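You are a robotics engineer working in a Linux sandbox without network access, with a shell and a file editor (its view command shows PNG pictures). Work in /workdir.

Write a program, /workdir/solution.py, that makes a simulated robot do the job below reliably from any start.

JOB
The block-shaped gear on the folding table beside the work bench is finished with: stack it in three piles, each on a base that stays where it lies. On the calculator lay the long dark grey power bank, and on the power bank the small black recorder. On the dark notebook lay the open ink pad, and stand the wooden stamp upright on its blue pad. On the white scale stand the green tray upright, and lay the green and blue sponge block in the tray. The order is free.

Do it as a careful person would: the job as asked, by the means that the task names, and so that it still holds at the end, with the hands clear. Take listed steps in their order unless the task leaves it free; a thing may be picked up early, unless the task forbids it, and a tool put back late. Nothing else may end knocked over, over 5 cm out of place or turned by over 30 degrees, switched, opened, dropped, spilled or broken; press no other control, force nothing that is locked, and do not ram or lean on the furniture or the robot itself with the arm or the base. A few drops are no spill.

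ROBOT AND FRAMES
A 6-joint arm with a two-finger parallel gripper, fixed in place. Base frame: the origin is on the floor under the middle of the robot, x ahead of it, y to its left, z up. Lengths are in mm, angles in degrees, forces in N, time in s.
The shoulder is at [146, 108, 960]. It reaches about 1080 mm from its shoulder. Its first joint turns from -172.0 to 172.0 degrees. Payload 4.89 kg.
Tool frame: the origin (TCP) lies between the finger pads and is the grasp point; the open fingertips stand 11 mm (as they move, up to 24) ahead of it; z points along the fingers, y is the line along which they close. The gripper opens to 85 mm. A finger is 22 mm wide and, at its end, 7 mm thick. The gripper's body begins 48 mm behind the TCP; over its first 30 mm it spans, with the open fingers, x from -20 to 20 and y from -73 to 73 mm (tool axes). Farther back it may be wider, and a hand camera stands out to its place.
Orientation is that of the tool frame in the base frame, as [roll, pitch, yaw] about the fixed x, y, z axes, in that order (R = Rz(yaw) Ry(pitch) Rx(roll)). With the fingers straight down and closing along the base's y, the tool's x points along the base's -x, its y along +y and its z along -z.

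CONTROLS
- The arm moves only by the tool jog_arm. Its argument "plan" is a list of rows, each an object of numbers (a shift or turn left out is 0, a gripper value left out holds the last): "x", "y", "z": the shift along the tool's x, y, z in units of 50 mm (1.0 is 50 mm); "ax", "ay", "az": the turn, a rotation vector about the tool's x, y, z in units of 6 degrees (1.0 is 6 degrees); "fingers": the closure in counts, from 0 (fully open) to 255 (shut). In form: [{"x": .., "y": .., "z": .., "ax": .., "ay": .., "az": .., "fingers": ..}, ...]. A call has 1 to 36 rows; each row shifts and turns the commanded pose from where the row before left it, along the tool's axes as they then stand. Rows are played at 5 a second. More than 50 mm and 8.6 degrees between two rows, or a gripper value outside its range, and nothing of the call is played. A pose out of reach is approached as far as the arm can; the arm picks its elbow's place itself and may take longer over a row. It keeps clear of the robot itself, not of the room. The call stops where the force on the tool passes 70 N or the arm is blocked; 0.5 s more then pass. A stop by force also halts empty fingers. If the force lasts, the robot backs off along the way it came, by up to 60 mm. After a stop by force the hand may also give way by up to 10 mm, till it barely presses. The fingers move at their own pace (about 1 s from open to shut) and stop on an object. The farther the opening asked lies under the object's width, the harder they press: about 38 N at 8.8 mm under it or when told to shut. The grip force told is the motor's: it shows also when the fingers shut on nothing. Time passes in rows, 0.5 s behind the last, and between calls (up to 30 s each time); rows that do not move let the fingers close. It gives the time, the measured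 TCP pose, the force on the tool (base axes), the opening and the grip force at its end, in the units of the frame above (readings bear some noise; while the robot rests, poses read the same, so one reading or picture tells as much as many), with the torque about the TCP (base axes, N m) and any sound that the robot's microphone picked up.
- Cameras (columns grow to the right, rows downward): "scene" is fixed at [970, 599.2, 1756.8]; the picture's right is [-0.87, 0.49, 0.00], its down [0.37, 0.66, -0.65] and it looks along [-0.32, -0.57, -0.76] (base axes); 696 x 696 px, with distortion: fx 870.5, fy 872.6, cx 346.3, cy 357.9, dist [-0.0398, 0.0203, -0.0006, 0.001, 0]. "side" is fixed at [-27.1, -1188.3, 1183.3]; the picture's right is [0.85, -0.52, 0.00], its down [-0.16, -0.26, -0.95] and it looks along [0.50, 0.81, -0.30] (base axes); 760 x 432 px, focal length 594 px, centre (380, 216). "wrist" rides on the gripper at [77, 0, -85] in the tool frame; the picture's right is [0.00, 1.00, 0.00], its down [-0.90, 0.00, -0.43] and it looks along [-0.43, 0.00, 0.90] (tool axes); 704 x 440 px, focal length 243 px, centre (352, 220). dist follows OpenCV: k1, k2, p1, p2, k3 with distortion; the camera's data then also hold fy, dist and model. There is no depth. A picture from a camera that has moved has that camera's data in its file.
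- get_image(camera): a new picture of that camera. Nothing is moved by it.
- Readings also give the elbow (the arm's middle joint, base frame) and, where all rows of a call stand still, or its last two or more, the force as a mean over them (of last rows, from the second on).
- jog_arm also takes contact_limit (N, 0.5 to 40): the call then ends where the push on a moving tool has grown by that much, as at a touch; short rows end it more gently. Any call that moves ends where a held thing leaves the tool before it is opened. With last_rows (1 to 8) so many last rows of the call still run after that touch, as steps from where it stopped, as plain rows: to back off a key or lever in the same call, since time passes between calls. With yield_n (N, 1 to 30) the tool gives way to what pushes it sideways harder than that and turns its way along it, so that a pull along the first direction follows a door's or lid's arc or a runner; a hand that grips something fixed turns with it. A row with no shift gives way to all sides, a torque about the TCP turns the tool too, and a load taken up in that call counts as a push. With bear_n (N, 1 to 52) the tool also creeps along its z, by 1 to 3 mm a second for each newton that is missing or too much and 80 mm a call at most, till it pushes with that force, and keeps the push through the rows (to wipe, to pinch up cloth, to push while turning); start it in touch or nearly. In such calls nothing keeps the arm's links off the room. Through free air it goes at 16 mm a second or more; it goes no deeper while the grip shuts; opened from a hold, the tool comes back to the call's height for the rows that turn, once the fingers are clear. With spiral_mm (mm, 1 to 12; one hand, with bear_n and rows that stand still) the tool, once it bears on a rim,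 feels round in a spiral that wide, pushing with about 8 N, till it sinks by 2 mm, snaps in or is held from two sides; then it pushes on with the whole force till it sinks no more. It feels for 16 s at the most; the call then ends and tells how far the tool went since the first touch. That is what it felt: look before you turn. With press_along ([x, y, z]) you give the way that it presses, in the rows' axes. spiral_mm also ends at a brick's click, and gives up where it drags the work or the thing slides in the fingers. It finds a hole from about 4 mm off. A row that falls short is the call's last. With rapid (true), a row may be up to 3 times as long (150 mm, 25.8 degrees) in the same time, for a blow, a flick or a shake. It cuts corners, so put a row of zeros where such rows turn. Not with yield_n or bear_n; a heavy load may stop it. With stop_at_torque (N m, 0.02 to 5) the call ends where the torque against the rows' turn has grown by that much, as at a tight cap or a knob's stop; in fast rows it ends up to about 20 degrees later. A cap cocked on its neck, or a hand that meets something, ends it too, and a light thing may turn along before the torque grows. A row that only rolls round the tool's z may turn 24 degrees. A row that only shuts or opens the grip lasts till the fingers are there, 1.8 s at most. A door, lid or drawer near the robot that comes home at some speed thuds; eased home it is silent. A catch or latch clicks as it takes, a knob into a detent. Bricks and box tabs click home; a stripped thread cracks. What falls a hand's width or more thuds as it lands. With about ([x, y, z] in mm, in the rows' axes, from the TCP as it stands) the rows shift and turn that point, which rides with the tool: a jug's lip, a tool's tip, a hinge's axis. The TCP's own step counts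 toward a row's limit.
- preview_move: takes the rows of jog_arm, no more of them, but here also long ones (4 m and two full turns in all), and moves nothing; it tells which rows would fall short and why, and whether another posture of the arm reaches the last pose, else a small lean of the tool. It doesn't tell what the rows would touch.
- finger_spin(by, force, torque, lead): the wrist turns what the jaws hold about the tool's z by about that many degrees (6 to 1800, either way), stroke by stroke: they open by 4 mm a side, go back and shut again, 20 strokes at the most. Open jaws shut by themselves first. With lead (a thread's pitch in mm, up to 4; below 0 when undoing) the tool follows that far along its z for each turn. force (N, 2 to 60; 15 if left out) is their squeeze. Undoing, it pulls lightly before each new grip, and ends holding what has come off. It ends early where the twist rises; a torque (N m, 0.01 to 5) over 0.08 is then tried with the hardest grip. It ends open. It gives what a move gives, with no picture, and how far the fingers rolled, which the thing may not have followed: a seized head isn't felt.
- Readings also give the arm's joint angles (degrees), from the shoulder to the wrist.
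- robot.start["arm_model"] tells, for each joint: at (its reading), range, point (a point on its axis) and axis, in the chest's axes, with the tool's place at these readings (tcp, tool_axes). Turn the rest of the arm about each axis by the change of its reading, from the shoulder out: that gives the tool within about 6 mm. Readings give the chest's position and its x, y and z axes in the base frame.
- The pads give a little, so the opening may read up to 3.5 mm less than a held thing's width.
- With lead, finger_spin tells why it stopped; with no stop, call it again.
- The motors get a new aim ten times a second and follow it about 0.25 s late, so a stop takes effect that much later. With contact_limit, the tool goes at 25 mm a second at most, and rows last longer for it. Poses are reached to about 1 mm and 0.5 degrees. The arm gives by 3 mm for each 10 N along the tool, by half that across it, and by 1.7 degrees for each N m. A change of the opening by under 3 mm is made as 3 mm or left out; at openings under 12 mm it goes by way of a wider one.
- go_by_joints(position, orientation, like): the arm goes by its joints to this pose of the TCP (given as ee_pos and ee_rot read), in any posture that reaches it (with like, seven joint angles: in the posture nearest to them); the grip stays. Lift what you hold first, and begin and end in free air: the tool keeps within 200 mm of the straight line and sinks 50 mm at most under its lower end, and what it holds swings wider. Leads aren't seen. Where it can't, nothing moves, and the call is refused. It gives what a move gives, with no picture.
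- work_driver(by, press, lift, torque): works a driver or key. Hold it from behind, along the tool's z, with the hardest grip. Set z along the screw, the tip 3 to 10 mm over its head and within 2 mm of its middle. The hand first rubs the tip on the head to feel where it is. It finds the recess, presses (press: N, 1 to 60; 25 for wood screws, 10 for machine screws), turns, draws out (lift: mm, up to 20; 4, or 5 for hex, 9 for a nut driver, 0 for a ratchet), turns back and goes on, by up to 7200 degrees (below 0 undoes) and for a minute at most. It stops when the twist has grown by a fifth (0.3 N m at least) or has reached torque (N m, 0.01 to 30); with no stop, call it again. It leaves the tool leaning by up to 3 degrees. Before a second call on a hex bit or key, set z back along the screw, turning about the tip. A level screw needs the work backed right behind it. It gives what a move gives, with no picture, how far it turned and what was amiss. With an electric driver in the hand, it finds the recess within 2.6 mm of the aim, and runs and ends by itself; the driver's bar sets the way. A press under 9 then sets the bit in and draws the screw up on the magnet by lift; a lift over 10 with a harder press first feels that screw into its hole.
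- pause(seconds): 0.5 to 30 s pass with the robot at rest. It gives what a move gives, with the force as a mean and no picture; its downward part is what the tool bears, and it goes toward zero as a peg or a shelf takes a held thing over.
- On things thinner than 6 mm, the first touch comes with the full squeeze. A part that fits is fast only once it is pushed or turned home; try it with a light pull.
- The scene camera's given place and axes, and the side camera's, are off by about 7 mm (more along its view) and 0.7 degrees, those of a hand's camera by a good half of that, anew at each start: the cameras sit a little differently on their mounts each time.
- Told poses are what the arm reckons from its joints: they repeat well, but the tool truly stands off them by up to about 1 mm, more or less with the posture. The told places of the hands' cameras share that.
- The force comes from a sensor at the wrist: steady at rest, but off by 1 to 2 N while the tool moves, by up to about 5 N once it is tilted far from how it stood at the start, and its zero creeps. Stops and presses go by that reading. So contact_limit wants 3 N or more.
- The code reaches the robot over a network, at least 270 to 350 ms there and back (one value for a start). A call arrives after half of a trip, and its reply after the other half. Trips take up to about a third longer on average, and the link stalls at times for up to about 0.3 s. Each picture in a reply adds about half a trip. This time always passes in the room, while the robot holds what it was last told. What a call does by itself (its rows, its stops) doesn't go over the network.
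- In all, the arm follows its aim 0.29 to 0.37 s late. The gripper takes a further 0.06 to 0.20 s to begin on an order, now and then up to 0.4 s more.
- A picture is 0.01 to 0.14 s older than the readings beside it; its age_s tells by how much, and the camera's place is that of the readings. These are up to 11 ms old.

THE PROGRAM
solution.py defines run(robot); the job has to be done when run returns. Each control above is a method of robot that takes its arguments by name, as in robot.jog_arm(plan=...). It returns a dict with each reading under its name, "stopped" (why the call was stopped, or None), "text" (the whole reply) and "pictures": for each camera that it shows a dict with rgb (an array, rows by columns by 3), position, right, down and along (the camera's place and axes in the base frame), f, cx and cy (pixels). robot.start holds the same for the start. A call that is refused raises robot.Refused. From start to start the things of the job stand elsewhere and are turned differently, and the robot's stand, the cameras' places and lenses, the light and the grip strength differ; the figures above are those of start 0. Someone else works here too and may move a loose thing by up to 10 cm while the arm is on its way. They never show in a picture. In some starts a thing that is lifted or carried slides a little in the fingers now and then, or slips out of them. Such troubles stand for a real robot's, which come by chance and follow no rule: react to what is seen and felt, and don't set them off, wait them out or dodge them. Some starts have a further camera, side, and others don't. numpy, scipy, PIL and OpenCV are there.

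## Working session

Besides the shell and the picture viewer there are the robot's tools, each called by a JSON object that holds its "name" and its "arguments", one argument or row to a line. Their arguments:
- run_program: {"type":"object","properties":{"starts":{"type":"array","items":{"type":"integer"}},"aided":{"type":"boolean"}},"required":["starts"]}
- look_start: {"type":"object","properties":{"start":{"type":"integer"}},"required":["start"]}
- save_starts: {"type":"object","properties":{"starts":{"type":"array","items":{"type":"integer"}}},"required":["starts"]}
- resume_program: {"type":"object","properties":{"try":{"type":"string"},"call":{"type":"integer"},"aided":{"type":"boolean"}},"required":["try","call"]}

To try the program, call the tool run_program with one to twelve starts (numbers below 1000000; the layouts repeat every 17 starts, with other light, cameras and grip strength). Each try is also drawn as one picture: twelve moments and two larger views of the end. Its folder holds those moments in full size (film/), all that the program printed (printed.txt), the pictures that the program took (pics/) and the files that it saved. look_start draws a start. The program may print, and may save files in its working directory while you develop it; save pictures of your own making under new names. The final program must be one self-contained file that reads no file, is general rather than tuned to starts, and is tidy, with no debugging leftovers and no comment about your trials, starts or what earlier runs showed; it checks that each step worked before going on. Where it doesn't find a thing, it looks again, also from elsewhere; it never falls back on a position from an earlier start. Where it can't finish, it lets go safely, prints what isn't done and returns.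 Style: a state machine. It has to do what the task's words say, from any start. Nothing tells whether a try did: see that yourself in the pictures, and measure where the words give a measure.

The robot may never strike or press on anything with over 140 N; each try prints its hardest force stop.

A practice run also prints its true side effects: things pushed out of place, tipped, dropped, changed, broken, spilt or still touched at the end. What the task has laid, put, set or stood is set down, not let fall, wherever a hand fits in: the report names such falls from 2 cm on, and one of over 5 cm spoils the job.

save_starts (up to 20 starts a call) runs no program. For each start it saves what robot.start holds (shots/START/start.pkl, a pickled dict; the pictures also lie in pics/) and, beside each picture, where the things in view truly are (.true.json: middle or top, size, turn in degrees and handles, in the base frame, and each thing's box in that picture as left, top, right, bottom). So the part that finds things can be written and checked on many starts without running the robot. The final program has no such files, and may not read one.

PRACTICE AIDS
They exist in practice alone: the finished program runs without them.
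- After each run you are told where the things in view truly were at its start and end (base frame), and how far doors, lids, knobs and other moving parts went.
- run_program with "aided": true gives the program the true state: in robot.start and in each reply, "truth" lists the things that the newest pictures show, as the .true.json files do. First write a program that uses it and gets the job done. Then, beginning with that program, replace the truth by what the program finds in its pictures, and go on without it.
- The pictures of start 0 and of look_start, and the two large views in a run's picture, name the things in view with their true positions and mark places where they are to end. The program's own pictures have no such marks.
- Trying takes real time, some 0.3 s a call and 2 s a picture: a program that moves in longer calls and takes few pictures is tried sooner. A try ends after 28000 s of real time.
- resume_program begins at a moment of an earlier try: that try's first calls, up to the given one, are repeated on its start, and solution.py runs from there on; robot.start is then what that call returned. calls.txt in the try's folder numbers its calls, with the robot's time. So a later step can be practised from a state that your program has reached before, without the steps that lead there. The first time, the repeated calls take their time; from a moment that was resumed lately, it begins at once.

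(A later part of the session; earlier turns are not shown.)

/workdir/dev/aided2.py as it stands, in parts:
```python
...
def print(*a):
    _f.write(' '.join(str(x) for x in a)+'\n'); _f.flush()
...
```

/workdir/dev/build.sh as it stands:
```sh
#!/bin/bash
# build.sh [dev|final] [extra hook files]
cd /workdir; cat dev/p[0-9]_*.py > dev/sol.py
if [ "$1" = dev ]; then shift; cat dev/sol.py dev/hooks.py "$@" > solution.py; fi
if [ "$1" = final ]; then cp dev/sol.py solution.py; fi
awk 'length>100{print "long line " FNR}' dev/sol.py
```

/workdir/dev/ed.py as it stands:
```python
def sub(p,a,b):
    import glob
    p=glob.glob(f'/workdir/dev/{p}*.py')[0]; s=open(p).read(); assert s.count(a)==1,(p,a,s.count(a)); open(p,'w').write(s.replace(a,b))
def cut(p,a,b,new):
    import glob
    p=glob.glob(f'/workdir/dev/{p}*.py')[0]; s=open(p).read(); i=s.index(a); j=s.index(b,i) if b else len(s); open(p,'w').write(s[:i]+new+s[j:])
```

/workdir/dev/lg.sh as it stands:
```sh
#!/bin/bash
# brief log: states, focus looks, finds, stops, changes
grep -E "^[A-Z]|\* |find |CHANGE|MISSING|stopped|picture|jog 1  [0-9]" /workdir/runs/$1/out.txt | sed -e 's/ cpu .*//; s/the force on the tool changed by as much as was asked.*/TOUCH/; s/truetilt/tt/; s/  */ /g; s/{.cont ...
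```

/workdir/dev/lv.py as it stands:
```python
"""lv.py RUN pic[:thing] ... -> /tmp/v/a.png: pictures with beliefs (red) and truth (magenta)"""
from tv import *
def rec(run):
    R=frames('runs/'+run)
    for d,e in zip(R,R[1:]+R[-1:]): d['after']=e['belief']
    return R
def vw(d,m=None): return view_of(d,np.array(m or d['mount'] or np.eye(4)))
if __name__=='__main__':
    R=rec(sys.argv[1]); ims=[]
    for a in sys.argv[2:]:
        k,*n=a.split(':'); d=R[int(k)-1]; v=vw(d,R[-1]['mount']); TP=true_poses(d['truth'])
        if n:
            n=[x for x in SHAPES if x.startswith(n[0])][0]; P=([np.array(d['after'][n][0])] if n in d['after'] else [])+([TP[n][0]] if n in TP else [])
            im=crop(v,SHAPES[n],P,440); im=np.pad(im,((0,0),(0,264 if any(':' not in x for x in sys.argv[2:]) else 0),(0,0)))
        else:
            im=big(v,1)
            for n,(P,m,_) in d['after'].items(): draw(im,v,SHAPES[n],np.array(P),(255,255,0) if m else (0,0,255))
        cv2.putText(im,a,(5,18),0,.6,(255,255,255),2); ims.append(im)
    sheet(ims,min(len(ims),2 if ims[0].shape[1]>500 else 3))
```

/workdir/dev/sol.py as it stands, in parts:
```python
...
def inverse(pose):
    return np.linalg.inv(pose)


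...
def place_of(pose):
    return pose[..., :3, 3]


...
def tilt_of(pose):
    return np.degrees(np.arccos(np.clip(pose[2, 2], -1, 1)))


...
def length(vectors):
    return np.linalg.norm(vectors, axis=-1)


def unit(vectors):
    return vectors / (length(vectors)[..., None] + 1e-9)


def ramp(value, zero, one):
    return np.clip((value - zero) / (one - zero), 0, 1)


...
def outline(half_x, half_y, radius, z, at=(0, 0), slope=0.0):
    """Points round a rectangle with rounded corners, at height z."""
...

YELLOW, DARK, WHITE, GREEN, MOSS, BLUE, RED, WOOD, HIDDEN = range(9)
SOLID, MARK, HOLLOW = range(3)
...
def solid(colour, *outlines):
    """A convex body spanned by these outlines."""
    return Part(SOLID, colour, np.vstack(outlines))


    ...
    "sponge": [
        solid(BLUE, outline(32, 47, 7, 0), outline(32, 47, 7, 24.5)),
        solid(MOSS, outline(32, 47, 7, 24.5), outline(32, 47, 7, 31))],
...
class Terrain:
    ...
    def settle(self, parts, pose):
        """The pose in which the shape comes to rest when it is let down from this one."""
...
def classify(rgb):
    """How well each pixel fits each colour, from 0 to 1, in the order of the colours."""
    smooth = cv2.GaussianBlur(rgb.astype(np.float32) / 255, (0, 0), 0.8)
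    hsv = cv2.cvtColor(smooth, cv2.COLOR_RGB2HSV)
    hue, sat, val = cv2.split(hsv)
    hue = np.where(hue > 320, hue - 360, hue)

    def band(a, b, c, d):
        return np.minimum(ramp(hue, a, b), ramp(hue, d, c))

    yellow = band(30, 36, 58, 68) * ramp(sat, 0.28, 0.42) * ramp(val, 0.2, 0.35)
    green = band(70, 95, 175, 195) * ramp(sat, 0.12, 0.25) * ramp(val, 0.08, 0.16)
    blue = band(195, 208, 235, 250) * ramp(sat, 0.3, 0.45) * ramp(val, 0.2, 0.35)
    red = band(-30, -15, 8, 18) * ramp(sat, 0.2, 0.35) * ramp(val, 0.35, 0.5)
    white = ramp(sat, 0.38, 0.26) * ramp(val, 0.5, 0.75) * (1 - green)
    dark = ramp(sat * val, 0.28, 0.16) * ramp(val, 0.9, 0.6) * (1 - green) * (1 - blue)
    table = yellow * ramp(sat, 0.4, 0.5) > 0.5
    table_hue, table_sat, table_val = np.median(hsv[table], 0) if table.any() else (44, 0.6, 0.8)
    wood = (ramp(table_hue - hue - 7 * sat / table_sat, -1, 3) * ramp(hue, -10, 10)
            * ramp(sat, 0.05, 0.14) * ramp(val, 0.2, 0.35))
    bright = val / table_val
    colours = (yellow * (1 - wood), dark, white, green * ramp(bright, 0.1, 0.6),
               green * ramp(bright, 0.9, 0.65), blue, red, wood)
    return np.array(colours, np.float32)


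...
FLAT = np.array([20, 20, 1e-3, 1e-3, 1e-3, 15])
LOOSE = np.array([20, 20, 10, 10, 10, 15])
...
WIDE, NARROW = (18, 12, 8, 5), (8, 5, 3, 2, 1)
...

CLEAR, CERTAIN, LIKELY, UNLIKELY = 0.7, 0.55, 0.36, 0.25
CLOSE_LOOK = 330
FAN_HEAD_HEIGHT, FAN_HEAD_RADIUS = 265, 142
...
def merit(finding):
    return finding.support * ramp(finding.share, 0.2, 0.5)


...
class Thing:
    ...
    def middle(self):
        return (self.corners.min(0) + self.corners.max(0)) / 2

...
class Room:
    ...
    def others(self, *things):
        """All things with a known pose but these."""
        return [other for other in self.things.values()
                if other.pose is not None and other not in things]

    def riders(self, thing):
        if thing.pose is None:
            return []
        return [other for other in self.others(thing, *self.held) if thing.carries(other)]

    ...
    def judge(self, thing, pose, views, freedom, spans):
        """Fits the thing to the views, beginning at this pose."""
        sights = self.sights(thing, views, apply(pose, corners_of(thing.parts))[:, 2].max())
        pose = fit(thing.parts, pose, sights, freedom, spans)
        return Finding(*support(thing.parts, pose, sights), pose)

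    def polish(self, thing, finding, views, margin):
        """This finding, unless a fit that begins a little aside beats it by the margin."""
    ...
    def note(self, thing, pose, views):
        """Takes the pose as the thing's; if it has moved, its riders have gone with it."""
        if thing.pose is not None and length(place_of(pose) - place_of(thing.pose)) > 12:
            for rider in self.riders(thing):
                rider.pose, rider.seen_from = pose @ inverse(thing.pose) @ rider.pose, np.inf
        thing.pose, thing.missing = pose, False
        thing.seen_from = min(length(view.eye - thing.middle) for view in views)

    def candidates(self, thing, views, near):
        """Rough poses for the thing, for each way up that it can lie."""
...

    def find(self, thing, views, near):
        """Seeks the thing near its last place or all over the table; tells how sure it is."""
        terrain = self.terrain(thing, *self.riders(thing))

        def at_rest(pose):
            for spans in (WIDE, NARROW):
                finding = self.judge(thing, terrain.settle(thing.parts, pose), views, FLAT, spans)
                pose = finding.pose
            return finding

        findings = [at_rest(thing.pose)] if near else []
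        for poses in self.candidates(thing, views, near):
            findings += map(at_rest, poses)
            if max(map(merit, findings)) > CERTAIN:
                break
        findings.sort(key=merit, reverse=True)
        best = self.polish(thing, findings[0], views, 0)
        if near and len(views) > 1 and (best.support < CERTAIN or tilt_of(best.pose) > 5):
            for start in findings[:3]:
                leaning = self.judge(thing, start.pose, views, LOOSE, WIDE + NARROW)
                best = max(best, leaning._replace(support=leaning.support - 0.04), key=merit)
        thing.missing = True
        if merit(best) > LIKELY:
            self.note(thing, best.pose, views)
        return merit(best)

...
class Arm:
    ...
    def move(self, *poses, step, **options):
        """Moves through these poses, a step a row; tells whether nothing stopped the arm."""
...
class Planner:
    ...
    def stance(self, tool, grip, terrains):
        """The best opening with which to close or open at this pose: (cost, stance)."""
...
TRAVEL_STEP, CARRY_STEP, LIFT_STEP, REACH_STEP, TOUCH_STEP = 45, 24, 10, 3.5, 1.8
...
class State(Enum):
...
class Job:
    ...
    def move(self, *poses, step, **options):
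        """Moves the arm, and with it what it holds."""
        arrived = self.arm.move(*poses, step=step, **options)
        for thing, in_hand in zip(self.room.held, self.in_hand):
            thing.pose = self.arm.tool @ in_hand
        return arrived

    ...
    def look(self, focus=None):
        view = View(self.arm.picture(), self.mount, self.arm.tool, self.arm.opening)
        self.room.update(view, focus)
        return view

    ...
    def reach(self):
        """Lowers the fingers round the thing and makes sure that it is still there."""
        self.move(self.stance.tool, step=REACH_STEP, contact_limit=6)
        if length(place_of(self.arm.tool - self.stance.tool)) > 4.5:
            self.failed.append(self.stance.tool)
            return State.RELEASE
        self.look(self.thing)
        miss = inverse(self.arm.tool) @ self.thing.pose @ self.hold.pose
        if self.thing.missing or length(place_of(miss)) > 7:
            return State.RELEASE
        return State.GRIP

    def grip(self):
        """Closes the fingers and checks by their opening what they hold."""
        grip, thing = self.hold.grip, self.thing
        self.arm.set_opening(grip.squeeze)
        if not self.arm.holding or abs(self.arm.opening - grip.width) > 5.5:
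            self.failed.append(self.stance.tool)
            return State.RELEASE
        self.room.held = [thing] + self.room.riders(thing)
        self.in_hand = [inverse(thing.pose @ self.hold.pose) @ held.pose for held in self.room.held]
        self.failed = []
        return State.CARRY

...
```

```bash
cd /workdir && bash dev/build.sh dev && cat > dev/ev.sh <<'E'
#!/bin/bash
# notable events of runs
for r in "$@"; do echo "== $r"; /workdir/dev/lg.sh $(basename $r) 400 | awk '/^[A-Z]/{st=$0} /left the|MISSING|Trace|Error|stopped.*blocked|passed|find .* True/{print "[" st "]" $0; next} /CHANGE/{ if(st!~/^LOCATE/) print "[" st "]" $0} /TOUCH/{ if(st!~/^SET_DOWN/) print "[" st "]" $0} /^(SURVEY|END)/{print}' | cut -c1-190; python3 - <<P
import re
for l in open('/workdir/runs/$(basename $r)/out.txt'):
    if re.match(r'^[A-Z]',l): st=l.split()[0]
    m=re.search(r'F \[(.*?)\]',l)
    if m and st in('LOCATE','APPROACH','SURVEY','INSPECT') and max(abs(float(x)) for x in m[1].split(','))>2.5: print('FORCE',st,l.strip()[:120])
P
done
E
chmod +x dev/ev.sh
```

```text
(no output)
```

{"name": "run_program", "arguments": {
  "starts": [4,5,7,8,11,14],
  "aided": true
}}

```text
start 4: the program ran to its end; ended at 285 s after 141 calls; force stops 0; side effects: none; picture: runs/008_start4/film.png
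truly, at the start (base frame, mm): power bank middle [511.0, -55.0, 714.0], turned -161.0 degrees; calculator middle [655.0, -120.0, 710.0], turned -12.0 degrees; small recorder middle [530.0, -220.0, 715.0], turned 173.0 degrees; ink pad middle [606.0, -542.0, 708.0], turned -131.0 degrees; notebook middle [904.0, 67.0, 706.0], turned 3.0 degrees; rubber stamp middle [487.0, 214.0, 734.0], turned -21.0 degrees; ink pad top [578.0, -518.0, 714.0], turned -131.0 degrees; green parts tray middle [700.0, -300.0, 717.0], turned -90.0 degrees; kitchen scale pan top [700.0, 138.0, 718.0], turned 0.0 degrees; sponge middle [547.0, -348.0, 716.0]; pass tray top [700.0, -300.0, 704.0], turned -90.0 degrees; power bank key middle [507.0, -119.0, 728.0], slid to -0.0 (shut 0.0, open 2.0)
truly, at the end (base frame, mm): power bank middle [655.0, -122.0, 730.0], turned 168.0 degrees; calculator middle [655.0, -120.0, 710.0], turned -12.0 degrees; small recorder middle [657.0, -109.0, 760.0], turned 166.0 degrees; ink pad middle [893.0, 78.0, 721.0], turned -177.0 degrees; notebook middle [904.0, 67.0, 706.0], turned 3.0 degrees; rubber stamp middle [889.0, 115.0, 761.0], turned 3.0 degrees; ink pad top [891.0, 114.0, 727.0], turned -177.0 degrees; green parts tray middle [701.0, 137.0, 735.0], turned -90.0 degrees; kitchen scale pan top [700.0, 138.0, 718.0], turned 0.0 degrees; sponge middle [701.0, 139.0, 738.0]; pass tray top [701.0, 137.0, 722.0], turned -90.0 degrees; power bank key middle [618.0, -175.0, 741.0], slid to -0.0 (shut 0.0, open 2.0); desk fan vanes middle [896.0, -256.0, 965.0], turned to -0.0 degrees (shut 0.0, open 180.0); desk fan middle [889.0, -215.0, 899.0], turned 10.0 degrees; kitchen scale tare button middle [755.0, 34.0, 719.0], slid to -0.0 (shut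 0.0, open 2.0); kitchen scale middle [700.0, 120.0, 709.0], turned 0.0 degrees
truly, parts that move: power bank key slides from 0 (shut) to 2 (open) mm: -0 at the start, -0 to -0 on the way, -0 at the end; desk fan vanes turns from 0 (shut) to 180 (open) degrees: -0 at the start, -0 to -0 on the way, -0 at the end; desk fan speed dial turns from 0 (shut) to 120 (open) degrees: 0 at the start, 0 to 0 on the way, 0 at the end; kitchen scale tare button slides from 0 (shut) to 2 (open) mm: -0 at the start, -0 to -0 on the way, -0 at the end
All three piles are stacked.
END {'power bank': 1, 'recorder': 1, 'sponge': 1, 'ink pad': 1, 'stamp': 1, 'tray': 1} {} [141, 42]

start 5: the program ran to its end; ended at 277 s after 141 calls; force stops 0; side effects: none; picture: runs/008_start5/film.png
truly, at the start (base frame, mm): power bank middle [538.0, 1.0, 714.0], turned -17.0 degrees; calculator middle [690.0, -100.0, 710.0], turned 0.0 degrees; small recorder middle [524.0, -176.0, 715.0], turned -99.0 degrees; ink pad middle [627.0, -611.0, 708.0], turned -88.0 degrees; notebook middle [918.0, 125.0, 706.0], turned -177.0 degrees; rubber stamp middle [501.0, 203.0, 734.0], turned 83.0 degrees; ink pad top [591.0, -612.0, 714.0], turned -88.0 degrees; green parts tray middle [700.0, -300.0, 717.0], turned -90.0 degrees; kitchen scale pan top [700.0, 138.0, 718.0], turned 0.0 degrees; sponge middle [600.0, -458.0, 716.0]; pass tray top [700.0, -300.0, 704.0], turned -90.0 degrees
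truly, at the end (base frame, mm): power bank middle [691.0, -101.0, 730.0], turned 180.0 degrees; calculator middle [690.0, -100.0, 710.0], turned 0.0 degrees; small recorder middle [691.0, -90.0, 760.0], turned 180.0 degrees; ink pad middle [916.0, 124.0, 721.0], turned -86.0 degrees; notebook middle [918.0, 125.0, 706.0], turned -177.0 degrees; rubber stamp middle [878.0, 122.0, 761.0], turned 93.0 degrees; ink pad top [880.0, 122.0, 727.0], turned -86.0 degrees; green parts tray middle [699.0, 138.0, 735.0], turned -89.0 degrees; kitchen scale pan top [700.0, 138.0, 718.0], turned 0.0 degrees; sponge middle [699.0, 137.0, 738.0]; pass tray top [699.0, 138.0, 722.0], turned -89.0 degrees; power bank key middle [666.0, -160.0, 741.0], slid to -0.0 (shut 0.0, open 2.0); desk fan vanes middle [896.0, -256.0, 965.0], turned to -0.0 degrees (shut 0.0, open 180.0); desk fan middle [889.0, -215.0, 899.0], turned 10.0 degrees; kitchen scale tare button middle [755.0, 34.0, 719.0], slid to -0.0 (shut 0.0, open 2.0); desk fan speed dial middle [901.0, -284.0, 747.0], turned to 0.0 degrees (shut 0.0, open 120.0)
truly, parts that move: desk fan vanes turns from 0 (shut) to 180 (open) degrees: -0 at the start, -0 to -0 on the way, -0 at the end; desk fan speed dial turns from 0 (shut) to 120 (open) degrees: 0 at the start, 0 to 0 on the way, 0 at the end; power bank key slides from 0 (shut) to 2 (open) mm: -0 at the start, -0 to -0 on the way, -0 at the end; kitchen scale tare button slides from 0 (shut) to 2 (open) mm: -0 at the start, -0 to -0 on the way, -0 at the end
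All three piles are stacked.
END {'power bank': 1, 'recorder': 1, 'sponge': 1, 'ink pad': 1, 'stamp': 1, 'tray': 1} {} [141, 42]

start 7: the program ran to its end; ended at 274 s after 143 calls; force stops 0; side effects: none; picture: runs/008_start7/film.png
truly, at the start (base frame, mm): power bank middle [571.0, -23.0, 714.0], turned 14.0 degrees; calculator middle [740.0, -100.0, 710.0], turned 0.0 degrees; small recorder middle [600.0, -180.0, 715.0], turned -90.0 degrees; ink pad middle [686.0, -487.0, 708.0], turned 174.0 degrees; notebook middle [958.0, 106.0, 706.0], turned -91.0 degrees; rubber stamp middle [529.0, 178.0, 734.0], turned -118.0 degrees; ink pad top [690.0, -451.0, 714.0], turned 174.0 degrees; green parts tray middle [750.0, -300.0, 717.0], turned -90.0 degrees; kitchen scale pan top [750.0, 138.0, 718.0], turned 0.0 degrees; sponge middle [635.0, -283.0, 716.0]; pass tray top [750.0, -300.0, 704.0], turned -90.0 degrees; sticky notes middle [660.0, -720.0, 705.0], turned -90.0 degrees
truly, at the end (base frame, mm): power bank middle [740.0, -101.0, 730.0], turned 1.0 degrees; calculator middle [740.0, -100.0, 710.0], turned 0.0 degrees; small recorder middle [741.0, -115.0, 758.0], turned -180.0 degrees; ink pad middle [961.0, 103.0, 721.0], turned -91.0 degrees; notebook middle [958.0, 106.0, 706.0], turned -91.0 degrees; rubber stamp middle [925.0, 104.0, 761.0], turned -92.0 degrees; ink pad top [925.0, 103.0, 727.0], turned -91.0 degrees; green parts tray middle [751.0, 139.0, 735.0], turned -90.0 degrees; kitchen scale pan top [750.0, 138.0, 718.0], turned 0.0 degrees; sponge middle [751.0, 138.0, 738.0]; pass tray top [751.0, 139.0, 722.0], turned -90.0 degrees; power bank key middle [764.0, -43.0, 748.0], slid to -0.0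 (shut 0.0, open 2.0); desk fan vanes middle [946.0, -256.0, 965.0], turned to -0.0 degrees (shut 0.0, open 180.0); desk fan middle [939.0, -215.0, 899.0], turned 10.0 degrees; kitchen scale tare button middle [805.0, 34.0, 719.0], slid to -0.0 (shut 0.0, open 2.0); desk fan speed dial middle [951.0, -284.0, 747.0], turned to 0.0 degrees (shut 0.0, open 120.0)
truly, parts that move: desk fan vanes turns from 0 (shut) to 180 (open) degrees: -0 at the start, -0 to -0 on the way, -0 at the end; desk fan speed dial turns from 0 (shut) to 120 (open) degrees: 0 at the start, 0 to 0 on the way, 0 at the end; power bank key slides from 0 (shut) to 2 (open) mm: -0 at the start, -0 to -0 on the way, -0 at the end; kitchen scale tare button slides from 0 (shut) to 2 (open) mm: -0 at the start, -0 to -0 on the way, -0 at the end
All three piles are stacked.
END {'power bank': 1, 'recorder': 1, 'sponge': 1, 'ink pad': 1, 'stamp': 1, 'tray': 1} {} [143, 42]

start 8: the program ran to its end; ended at 276 s after 133 calls; force stops 0; side effects: none; picture: runs/008_start8/film.png
truly, at the start (base frame, mm): power bank middle [590.0, -60.0, 714.0], turned 0.0 degrees; calculator middle [740.0, -150.0, 710.0], turned 0.0 degrees; small recorder middle [638.0, -271.0, 715.0], turned 4.0 degrees; ink pad middle [621.0, -574.0, 708.0], turned 107.0 degrees; notebook middle [942.0, 105.0, 706.0], turned -175.0 degrees; rubber stamp middle [555.0, 144.0, 734.0], turned -177.0 degrees; ink pad top [656.0, -564.0, 714.0], turned 107.0 degrees; green parts tray middle [750.0, -350.0, 717.0], turned -90.0 degrees; kitchen scale pan top [750.0, 88.0, 718.0], turned 0.0 degrees; sponge middle [604.0, -400.0, 716.0]; pass tray top [750.0, -350.0, 704.0], turned -90.0 degrees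; power bank key middle [615.0, -1.0, 728.0], slid to -0.0 (shut 0.0, open 2.0); kitchen scale middle [750.0, 70.0, 709.0], turned 0.0 degrees; kitchen scale tare button middle [805.0, -16.0, 719.0], slid to -0.0 (shut 0.0, open 2.0)
truly, at the end (base frame, mm): power bank middle [740.0, -151.0, 730.0], turned 0.0 degrees; calculator middle [740.0, -150.0, 710.0], turned 0.0 degrees; small recorder middle [740.0, -165.0, 758.0], turned 0.0 degrees; ink pad middle [941.0, 105.0, 721.0], turned -175.0 degrees; notebook middle [942.0, 105.0, 706.0], turned -175.0 degrees; rubber stamp middle [940.0, 139.0, 761.0], turned -174.0 degrees; ink pad top [938.0, 140.0, 727.0], turned -175.0 degrees; green parts tray middle [750.0, 89.0, 735.0], turned -90.0 degrees; kitchen scale pan top [750.0, 88.0, 718.0], turned 0.0 degrees; sponge middle [750.0, 89.0, 738.0]; pass tray top [750.0, 89.0, 722.0], turned -90.0 degrees; power bank key middle [765.0, -93.0, 748.0], slid to -0.0 (shut 0.0, open 2.0); desk fan vanes middle [946.0, -306.0, 965.0], turned to -0.0 degrees (shut 0.0, open 180.0); desk fan middle [939.0, -265.0, 899.0], turned 10.0 degrees; kitchen scale tare button middle [805.0, -16.0, 719.0], slid to -0.0 (shut 0.0, open 2.0); kitchen scale middle [750.0, 70.0, 709.0], turned 0.0 degrees
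truly, parts that move: power bank key slides from 0 (shut) to 2 (open) mm: -0 at the start, -0 to -0 on the way, -0 at the end; kitchen scale tare button slides from 0 (shut) to 2 (open) mm: -0 at the start, -0 to -0 on the way, -0 at the end; desk fan vanes turns from 0 (shut) to 180 (open) degrees: -0 at the start, -0 to -0 on the way, -0 at the end; desk fan speed dial turns from 0 (shut) to 120 (open) degrees: 0 at the start, 0 to 0 on the way, 0 at the end
All three piles are stacked.
END {'power bank': 1, 'recorder': 1, 'sponge': 1, 'ink pad': 1, 'stamp': 1, 'tray': 1} {} [133, 38]

start 11: the program ran to its end; ended at 513 s after 257 calls; force stops 0; side effects: none; picture: runs/008_start11/film.png
truly, at the start (base frame, mm): power bank middle [657.0, 23.0, 714.0], turned 3.0 degrees; calculator middle [790.0, -50.0, 710.0], turned 0.0 degrees; small recorder middle [625.0, -129.0, 715.0], turned 178.0 degrees; ink pad middle [718.0, -518.0, 708.0], turned -2.0 degrees; notebook middle [1000.0, 150.0, 706.0], turned -90.0 degrees; rubber stamp middle [627.0, 250.0, 734.0], turned 92.0 degrees; ink pad top [716.0, -554.0, 714.0], turned -2.0 degrees; green parts tray middle [800.0, -250.0, 717.0], turned -90.0 degrees; kitchen scale pan top [800.0, 188.0, 718.0], turned 0.0 degrees; sponge middle [648.0, -319.0, 716.0]; pass tray top [800.0, -250.0, 704.0], turned -90.0 degrees; power bank key middle [679.0, 83.0, 728.0], slid to -0.0 (shut 0.0, open 2.0); kitchen scale tare button middle [855.0, 84.0, 719.0], slid to -0.0 (shut 0.0, open 2.0); folding table middle [849.0, -201.0, 350.0], turned -84.0 degrees; desk fan vanes middle [996.0, -206.0, 965.0], turned to -0.0 degrees (shut 0.0, open 180.0)
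truly, at the end (base frame, mm): power bank middle [790.0, -49.0, 730.0], turned 0.0 degrees; calculator middle [790.0, -50.0, 710.0], turned 0.0 degrees; small recorder middle [789.0, -60.0, 759.0], turned 178.0 degrees; ink pad middle [974.0, 162.0, 721.0], turned -90.0 degrees; notebook middle [1000.0, 150.0, 706.0], turned -90.0 degrees; rubber stamp middle [939.0, 160.0, 761.0], turned 91.0 degrees; ink pad top [938.0, 162.0, 727.0], turned -90.0 degrees; green parts tray middle [801.0, 189.0, 735.0], turned 0.0 degrees; kitchen scale pan top [800.0, 188.0, 718.0], turned 0.0 degrees; sponge middle [648.0, -319.0, 716.0]; pass tray top [801.0, 189.0, 722.0], turned 0.0 degrees; power bank key middle [815.0, 9.0, 748.0], slid to -0.0 (shut 0.0, open 2.0); desk fan vanes middle [996.0, -206.0, 965.0], turned to -0.0 degrees (shut 0.0, open 180.0); desk fan middle [989.0, -165.0, 899.0], turned 10.0 degrees; kitchen scale tare button middle [855.0, 84.0, 719.0], slid to -0.0 (shut 0.0, open 2.0); desk fan speed dial middle [1001.0, -234.0, 747.0], turned to 0.0 degrees (shut 0.0, open 120.0)
truly, parts that move: power bank key slides from 0 (shut) to 2 (open) mm: -0 at the start, -0 to -0 on the way, -0 at the end; kitchen scale tare button slides from 0 (shut) to 2 (open) mm: -0 at the start, -0 to -0 on the way, -0 at the end; desk fan vanes turns from 0 (shut) to 180 (open) degrees: -0 at the start, -0 to -0 on the way, -0 at the end; desk fan speed dial turns from 0 (shut) to 120 (open) degrees: 0 at the start, 0 to 0 on the way, 0 at the end
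Not done: the sponge is not in its place on the tray.
END {'power bank': 1, 'recorder': 1, 'sponge': 10, 'ink pad': 1, 'stamp': 1, 'tray': 1} {} [257, 75]

start 14: the program ran to its end; ended at 304 s after 153 calls; force stops 0; side effects: none; picture: runs/008_start14/film.png
truly, at the start (base frame, mm): power bank middle [590.0, -60.0, 714.0], turned 0.0 degrees; calculator middle [740.0, -150.0, 710.0], turned 0.0 degrees; small recorder middle [574.0, -220.0, 715.0], turned -92.0 degrees; ink pad middle [628.0, -532.0, 708.0], turned -169.0 degrees; notebook middle [950.0, 50.0, 706.0], turned -90.0 degrees; rubber stamp middle [529.0, 97.0, 734.0], turned 166.0 degrees; ink pad top [621.0, -496.0, 714.0], turned -169.0 degrees; green parts tray middle [750.0, -350.0, 717.0], turned -90.0 degrees; kitchen scale pan top [750.0, 88.0, 718.0], turned 0.0 degrees; sponge middle [589.0, -331.0, 716.0]; pass tray top [750.0, -350.0, 704.0], turned -90.0 degrees; power bank key middle [615.0, -1.0, 728.0], slid to -0.0 (shut 0.0, open 2.0); kitchen scale middle [750.0, 70.0, 709.0], turned 0.0 degrees; kitchen scale tare button middle [805.0, -16.0, 719.0], slid to -0.0 (shut 0.0, open 2.0)
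truly, at the end (base frame, mm): power bank middle [738.0, -151.0, 730.0], turned 0.0 degrees; calculator middle [740.0, -150.0, 710.0], turned 0.0 degrees; small recorder middle [737.0, -166.0, 758.0], turned -180.0 degrees; ink pad middle [952.0, 46.0, 721.0], turned -90.0 degrees; notebook middle [950.0, 50.0, 706.0], turned -90.0 degrees; rubber stamp middle [914.0, 46.0, 761.0], turned 90.0 degrees; ink pad top [916.0, 46.0, 727.0], turned -90.0 degrees; green parts tray middle [749.0, 88.0, 735.0], turned -89.0 degrees; kitchen scale pan top [750.0, 88.0, 718.0], turned 0.0 degrees; sponge middle [749.0, 83.0, 738.0]; pass tray top [749.0, 88.0, 722.0], turned -89.0 degrees; power bank key middle [763.0, -93.0, 748.0], slid to -0.0 (shut 0.0, open 2.0); desk fan vanes middle [946.0, -306.0, 965.0], turned to -0.0 degrees (shut 0.0, open 180.0); desk fan middle [939.0, -265.0, 899.0], turned 10.0 degrees; kitchen scale tare button middle [805.0, -16.0, 719.0], slid to -0.0 (shut 0.0, open 2.0); desk fan speed dial middle [951.0, -334.0, 747.0], turned to 0.0 degrees (shut 0.0, open 120.0)
truly, parts that move: power bank key slides from 0 (shut) to 2 (open) mm: -0 at the start, -0 to -0 on the way, -0 at the end; kitchen scale tare button slides from 0 (shut) to 2 (open) mm: -0 at the start, -0 to -0 on the way, -0 at the end; desk fan vanes turns from 0 (shut) to 180 (open) degrees: -0 at the start, -0 to -0 on the way, -0 at the end; desk fan speed dial turns from 0 (shut) to 120 (open) degrees: 0 at the start, 0 to 0 on the way, 0 at the end
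All three piles are stacked.
END {'power bank': 1, 'recorder': 1, 'sponge': 2, 'ink pad': 1, 'stamp': 1, 'tray': 1} {} [153, 44]
```

```bash
cd /workdir; dev/ev.sh runs/008_start{4,5,7,8,14}; awk '/^APPROACH sponge/{n++} n>=1&&n<3' runs/008_start11/out.txt | cut -c1-170 | head -50
```

```text
== runs/008_start4
SURVEY None None
END {'power bank': 1, 'recorder': 1, 'sponge': 1, 'ink pad': 1, 'stamp': 1, 'tray': 1} {} [141, 42]
== runs/008_start5
SURVEY None None
END {'power bank': 1, 'recorder': 1, 'sponge': 1, 'ink pad': 1, 'stamp': 1, 'tray': 1} {} [141, 42]
== runs/008_start7
SURVEY None None
END {'power bank': 1, 'recorder': 1, 'sponge': 1, 'ink pad': 1, 'stamp': 1, 'tray': 1} {} [143, 42]
== runs/008_start8
SURVEY None None
END {'power bank': 1, 'recorder': 1, 'sponge': 1, 'ink pad': 1, 'stamp': 1, 'tray': 1} {} [133, 38]
== runs/008_start14
SURVEY None None
[LOCATE sponge tray] find sponge True 1 0.76 at [588, -331, 700] tilt 0 err [-0.8, -0.1, -0.5] yaw nan tt None
[LOCATE sponge tray] find sponge True 2 0.71 at [588, -331, 700] tilt 0 err [-0.8, 0.1, -0.5] yaw nan tt None
END {'power bank': 1, 'recorder': 1, 'sponge': 2, 'ink pad': 1, 'stamp': 1, 'tray': 1} {} [153, 44]
APPROACH sponge tray cpu 10
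       taking sponge ([0.0, 3.3, 32.4], [647.0, -320.8, 732.4, 37.3, 9.1, -11.9], 77)
    #45 jog 23   [646.9, -320.9, 808.4] [-179.8, 14.9, -142.6] F [1.2, 0.0, 0.0] w 85.2 0.1 t 101.0  
    #46 jog 4 {'contact_limit': 8}  [647.1, -320.9, 761.7] [-179.9, 14.9, -142.7] F [0.5, 0.2, 0.4] w 85.2 0.1 t 103.8  
    #47 picture 14
       * sponge 0.41/1.00 0.52/1.00  at [648.0, -319.0, 700.0] tilt 0 err [0.2, 0.3, -0.5] yaw nan truetilt None from 141
       taking sponge ([0.0, 3.3, 32.4], [645.5, -320.8, 732.4, 37.8, 9.2, -11.9], 77)
    #48 jog 1  24 [647.0, -320.9, 761.8] [-179.9, 14.9, -142.7] F [0.5, 0.2, 0.3] w 77.3 0.1 t 106.0  
    #49 jog 1   [645.8, -320.9, 761.7] [179.7, 15.2, -142.3] F [0.0, -0.1, 0.0] w 77.3 0.1 t 107.2  
REACH sponge tray cpu 11
    #50 jog 9 {'contact_limit': 6}  [645.2, -320.9, 732.0] [-179.9, 14.9, -142.2] F [0.4, -0.1, 0.5] w 77.3 0.1 t 109.9  
    #51 picture 15
       * sponge 0.35/0.90 0.35/0.91 MISSING at [648.0, -319.0, 700.0] tilt 0 err [0.2, 0.3, -0.5] yaw nan truetilt None from 141
RELEASE sponge tray cpu 11
    #52 jog 3   [645.2, -321.0, 762.7] [-179.9, 14.9, -142.2] F [0.1, -0.2, -0.7] w 77.3 0.1 t 112.2  
LOCATE sponge tray cpu 11
    #53 jog 2   [645.0, -320.8, 810.5] [-179.9, 14.8, -142.2] F [0.3, -0.2, -0.9] w 77.3 0.1 t 113.6  
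    #54 jog 3   [668.5, -298.9, 865.5] [-179.9, -0.1, -134.8] F [-0.3, -0.1, -0.5] w 77.3 0.0 t 116.0  
    #55 jog 1  0 [668.7, -297.7, 865.6] [-179.9, -0.1, -134.8] F [0.2, -0.3, -0.1] w 85.2 0.0 t 118.1  
    #56 picture 16
         tray 0.61/0.78 0.67/0.79  at [800.0, -250.0, 700.0] tilt 0 err [0.2, -0.3, 0.5] yaw -0.1 truetilt 0 from 237
         ink pad 0.65/0.46 0.73/0.45  at [717.0, -515.0, 700.0] tilt 0 err [-0.8, 2.9, 0.5] yaw -0.3 truetilt 0 from 411
       find sponge True 1 0.77  at [648.0, -319.0, 700.0] tilt 0 err [-0.4, 0.2, -0.5] yaw nan truetilt None
    #57 jog 16   [700.0, -316.8, 889.4] [-165.3, 0.0, 119.8] F [-0.1, 0.1, -0.3] w 85.2 0.0 t 123.3  
    #58 picture 17
         tray 0.72/1.00 0.80/1.00  at [800.0, -250.0, 700.0] tilt 0 err [0.2, -0.3, 0.5] yaw -0.1 truetilt 0 from 237
       * sponge 0.58/1.00 0.59/1.00  at [648.0, -318.0, 700.0] tilt 0 err [0.4, 1.2, -0.5] yaw nan truetilt None from 265
       find sponge True 2 0.70  at [648.0, -319.0, 700.0] tilt 0 err [-0.3, 0.4, -0.5] yaw nan truetilt None
APPROACH sponge tray cpu 12
       taking sponge ([0.0, 3.3, 32.4], [645.0, -320.7, 732.4, 37.7, 9.2, -11.9], 77)
    #59 jog 15   [645.1, -320.7, 808.7] [179.8, 15.0, -142.4] F [0.6, -0.2, 0.2] w 85.2 0.1 t 128.7  
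    #60 jog 4 {'contact_limit': 8}  [644.9, -320.8, 760.9] [179.8, 15.0, -142.4] F [0.5, -0.1, 0.0] w 85.2 0.2 t 131.5  
    #61 picture 18
       * sponge 0.51/1.00 0.52/1.00  at [648.0, -319.0, 700.0] tilt 0 err [0.1, 0.4, -0.5] yaw nan truetilt None from 142
       taking sponge ([0.0, 3.3, 32.4], [645.5, -320.7, 732.4, 37.8, 9.2, -11.9], 77)
    #62 jog 1  24 [644.9, -320.8, 761.1] [179.8, 15.0, -142.4] F [0.3, -0.1, 0.5] w 77.3 0.0 t 133.6  
    #63 jog 1   [644.9, -320.8, 761.2] [-179.8, 14.7, -141.8] F [0.2, -0.1, 0.3] w 77.3 0.1 t 134.7  
REACH sponge tray cpu 13
    #64 jog 9 {'contact_limit': 6}  [645.9, -320.4, 732.6] [-179.9, 15.4, -142.3] F [0.7, 0.2, 0.2] w 77.3 0.1 t 137.5  
    #65 picture 19
       * sponge 0.34/0.90 0.35/0.91 MISSING at [648.0, -319.0, 700.0] tilt 0 err [0.1, 0.4, -0.5] yaw nan truetilt None from 142
RELEASE sponge tray cpu 13
    #66 jog 3   [645.8, -320.2, 761.2] [-179.9, 15.4, -142.3] F [0.6, -0.3, -0.5] w 77.3 0.0 t 139.6  
LOCATE sponge tray cpu 13
    #67 jog 3   [645.4, -320.1, 811.7] [-179.9, 15.4, -142.3] F [0.1, -0.1, -1.0] w 77.3 0.0 t 141.2  
    #68 jog 3   [670.2, -297.2, 865.5] [-179.9, -0.4, -135.1] F [0.1, -0.1, -0.6] w 77.3 0.0 t 142.7  
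    #69 jog 1  0 [670.2, -297.1, 865.4] [-179.9, -0.4, -135.1] F [-0.1, -0.3, -0.5] w 85.2 0.0 t 144.1  
    #70 picture 20
         tray 0.61/0.79 0.66/0.79  at [800.0, -250.0, 700.0] tilt 0 err [0.2, -0.3, 0.5] yaw -0.1 truetilt 0 from 237
         ink pad 0.65/0.47 0.70/0.46  at [717.0, -515.0, 700.0] tilt 0 err [-0.8, 2.9, 0.5] yaw -0.3 truetilt 0 from 411
```

```bash
cd /workdir && grep -n "\* sponge" runs/008_start14/out.txt | cut -c1-120 | head -4; python dev/lv2.py 008_start11 14:spo 15:spo 17:spo 16:spo; cp /tmp/v/a.png /tmp/v/b.png; python dev/lv.py 008_start11 14:spo 15:spo 17:spo
```

```text
107:       * sponge 0.50/1.00 0.77/1.00  at [588.0, -331.0, 700.0] tilt 0 err [-1.1, 0.0, -0.5] yaw nan truetilt None fr
114:       * sponge 0.77/0.97 0.77/0.97  at [588.0, -331.0, 700.0] tilt 0 err [-1.1, 0.1, -0.5] yaw nan truetilt None fr
130:       * sponge 0.62/1.00 0.66/1.00  at [589.0, -330.0, 700.0] tilt 0 err [-0.4, 1.3, -0.5] yaw nan truetilt None fr
138:       * sponge 0.75/1.00 0.79/1.00  at [588.0, -331.0, 700.0] tilt 0 err [-1.4, 0.1, -0.5] yaw nan truetilt None fr
```

View /tmp/v/b.png

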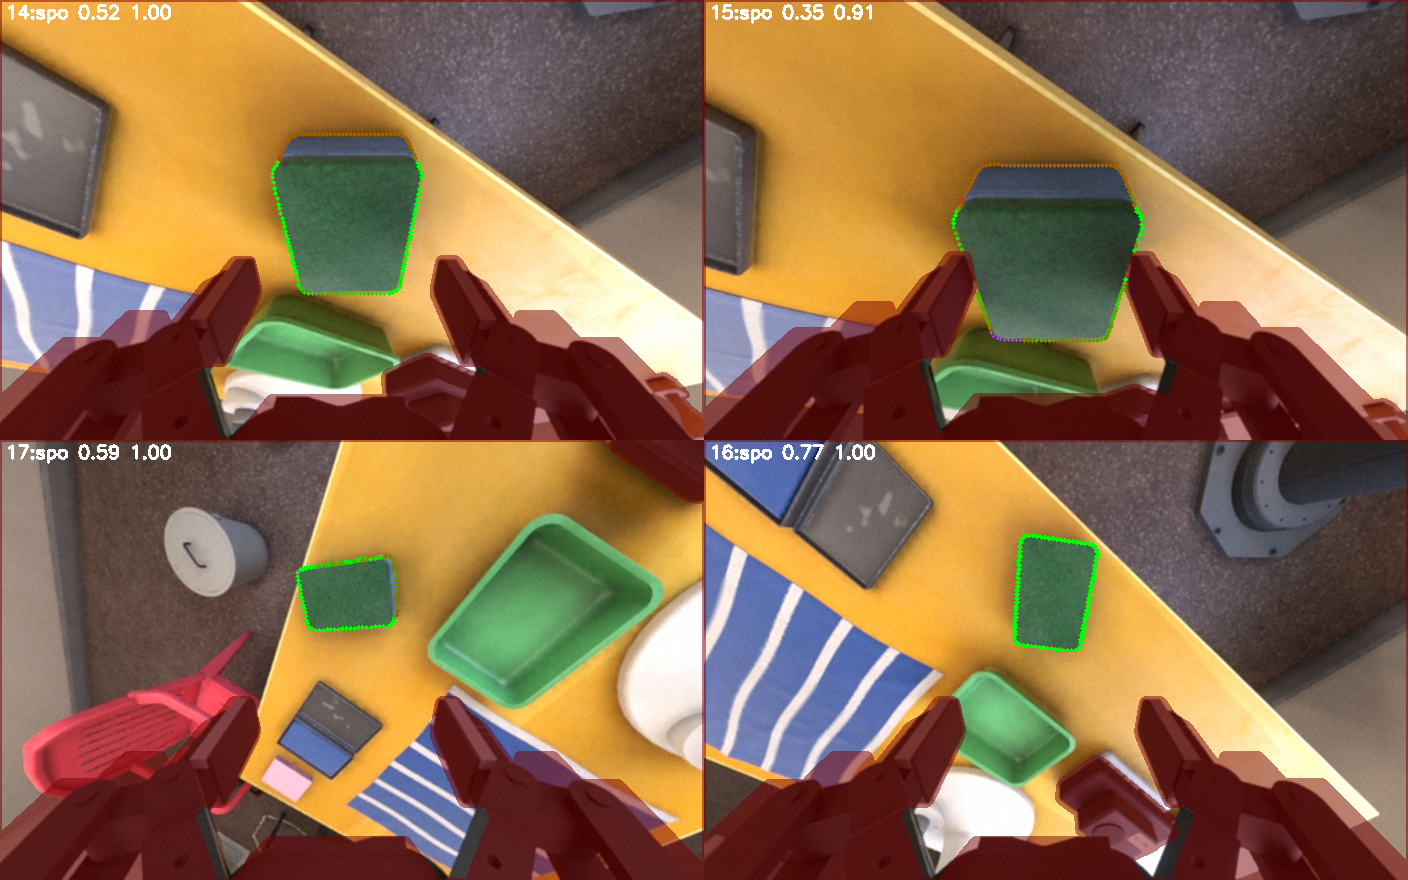

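View /tmp/v/a.png

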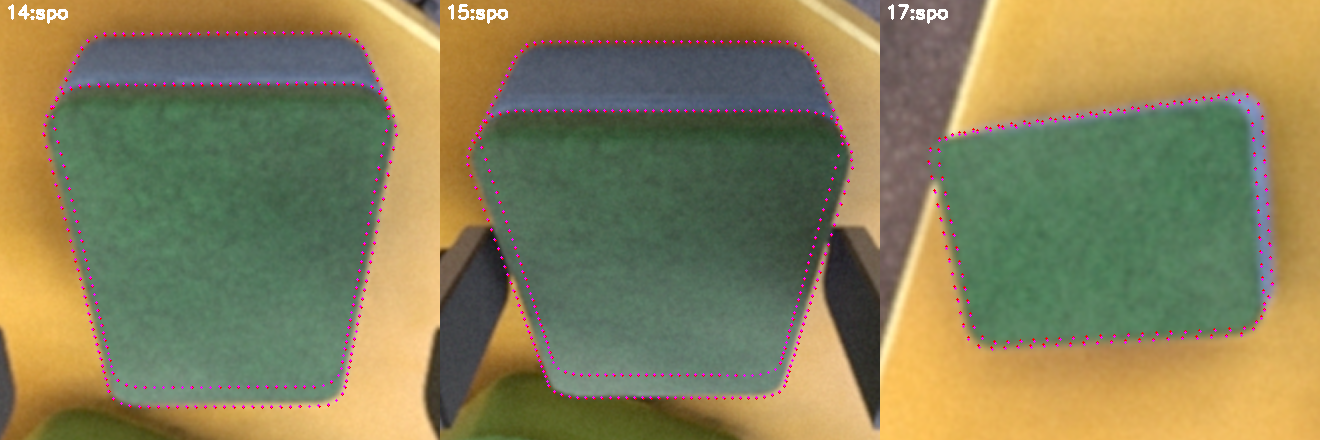

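```bash
cd /workdir && sed -n 112,122p runs/008_start14/out.txt | cut -c1-200; cd dev && python - <<'E'
from ed import *
sub('p2',"YELLOW, DARK, WHITE, GREEN, MOSS, BLUE, RED, WOOD, HIDDEN = range(9)","YELLOW, DARK, WHITE, GREEN, MOSS, BLUE, SLATE, RED, WOOD, HIDDEN = range(10)")
sub('p2',"solid(BLUE, outline(32","solid(SLATE, outline(32")
sub('p3',"    red = band","    slate = band(180, 200, 245, 270) * ramp(sat, 0.08, 0.22) * ramp(val, 0.12, 0.25)\n    red = band")
sub('p3',"blue, red, wood)","blue, slate, red, wood)")
cut('p4','    def find(',None,'''    def search(self, thing, views, near):
        """The best finding of the thing near its last place or all over the table."""
        terrain = self.terrain(thing, *self.riders(thing))

        def at_rest(pose):
            for spans in (WIDE, NARROW):
                finding = self.judge(thing, terrain.settle(thing.parts, pose), views, FLAT, spans)
                pose = finding.pose
            return finding

        findings = [at_rest(thing.pose)] if near else []
        for poses in self.candidates(thing, views, near):
            findings += map(at_rest, poses)
            if max(map(merit, findings)) > CERTAIN:
                break
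        findings.sort(key=merit, reverse=True)
        best = self.polish(thing, findings[0], views, 0)
        if near and len(views) > 1 and (best.support < CERTAIN or tilt_of(best.pose) > 5):
            for start in findings[:3]:
                leaning = self.judge(thing, start.pose, views, LOOSE, WIDE + NARROW)
                best = max(best, leaning._replace(support=leaning.support - 0.04), key=merit)
        return best

    def find(self, thing, views, near):
        """Seeks the thing and notes where it is; tells how sure that is."""
        best = self.search(thing, views, near)
        thing.missing = True
        if merit(best) > LIKELY:
            self.note(thing, best.pose, views)
        return merit(best)

    def refit(self, thing, view):
        """The finding of the thing close to where it is thought to be."""
        finding = self.judge(thing, thing.pose, [view], FLAT, NARROW)
        rough = CLOSE_LOOK < thing.seen_from < np.inf
        return self.polish(thing, finding, [view], 0 if rough else CLEARLY_BETTER)

    def confirm(self, thing, view):
        """Checks that the thing is where it was, and follows it if it is seen to have moved."""
        finding = self.refit(thing, view)
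        if finding.support < CERTAIN:
            rival = self.search(thing, [view], near=True)
            if merit(rival) > max(finding.support + CLEARLY_BETTER, LIKELY):
                finding = rival
        thing.missing = True
        if finding.support > UNLIKELY:
            self.note(thing, finding.pose, [view])

    def update(self, view, focus=None):
        """Confirms the thing in focus and checks each other thing that the view shows well."""
        if focus and not focus.missing:
            self.confirm(focus, view)
        for thing in sorted(self.others(focus, *self.held), key=lambda thing: -thing.middle[2]):
            sightline = view.eye - thing.middle
            if thing.missing or length(sightline) > 420 or unit(sightline)[2] < 0.72:
                continue
            before = self.judge(thing, thing.pose, [view], FLAT, ())
            if before.share < 0.45:
                continue
            after = self.refit(thing, view)
            clearer = after.share > 0.7 and length(sightline) < thing.seen_from
            if after.support > LIKELY and (clearer or after.support > before.support + 0.25):
                self.note(thing, after.pose, [view])
            elif after.support < UNLIKELY and not self.riders(thing):
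                thing.missing = True


''')
sub('p4',"0.7, 0.55, 0.36, 0.25\n","0.7, 0.55, 0.36, 0.27\nCLEARLY_BETTER = 0.16\n")
cut('p7','''        self.move(self.stance.tool, step=REACH''','''    def grip''','''        self.move(self.stance.tool, step=REACH_STEP, contact_limit=6)
        if length(place_of(self.arm.tool - self.stance.tool)) < 4.5:
            self.look(self.thing)
            miss = inverse(self.arm.tool) @ self.thing.pose @ self.hold.pose
            if not self.thing.missing and length(place_of(miss)) < 7:
                return State.GRIP
        self.failed.append(self.stance.tool)
        return State.RELEASE

''')
E
cd .. && bash dev/build.sh dev && python dev/t_replay.py 006_start0 007_start2 008_start{4,5,7,8,11,14}
```

```text
    #52 jog 8 {'contact_limit': 6}  [580.5, -340.7, 732.9] [179.9, 0.0, 51.5] F [0.1, 0.3, -0.5] w 77.2 0.0 t 108.0  
    #53 picture 16
       * sponge 0.77/0.97 0.77/0.97  at [588.0, -331.0, 700.0] tilt 0 err [-1.1, 0.1, -0.5] yaw nan truetilt None from 122
GRIP sponge tray cpu 11
    #54 jog 1  117 [580.9, -340.2, 735.1] [179.5, 0.1, 51.5] F [-0.1, 0.3, 6.0] w 42.1 9.8 t 111.5  
RELEASE sponge tray cpu 11
    #55 jog 1  24 [580.2, -340.6, 732.6] [179.4, 0.0, 51.5] F [0.5, 0.2, 0.3] w 76.7 0.1 t 113.3  
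    #56 jog 3   [580.0, -340.2, 760.7] [179.4, 0.0, 51.5] F [0.5, -0.1, -0.2] w 76.7 0.1 t 115.0  
LOCATE sponge tray cpu 11
    #57 jog 3   [580.1, -340.5, 810.0] [179.4, 0.0, 51.5] F [0.3, 0.1, -0.4] w 76.7 0.1 t 116.6  
    #58 jog 2   [573.2, -356.9, 865.3] [-179.7, -0.3, 59.8] F [0.0, 0.4, -0.6] w 76.7 0.0 t 118.0  
006_start0 28 stamp 0.6 -44.2 0.41/1.00 False
007_start2 25 sponge 9.0 1.0 0.48/1.00 False
007_start2 29 sponge 9.0 -0.2 0.45/1.00 False
007_start2 50 sponge 7.3 0.8 0.34/1.00 False
008_start5 21 sponge 5.6 0.0 0.46/1.00 False
calculator  9 err 1.0 2.2 yaw 0.5 support [0.63 0.67 0.72]
power bank  37 err 1.3 3.3 yaw 0.8 support [0.5  0.54 0.7 ]
recorder    27 err 0.9 3.9 yaw 2.9 support [0.62 0.7  0.76]
tray        40 err 1.0 2.5 yaw 1.6 support [0.39 0.6  0.76]
sponge      63 err 1.3 9.0 yaw 1.0 support [0.34 0.45 0.6 ]
notebook    10 err 1.3 2.2 yaw 0.5 support [0.52 0.53 0.61]
ink pad     35 err 0.9 2.0 yaw 1.1 support [0.54 0.64 0.74]
stamp       33 err 1.0 2.4 yaw 44.2 support [0.41 0.5  0.57]
scale       2 err 0.6 0.9 yaw 0.2 support [0.77 0.77 0.79]
```

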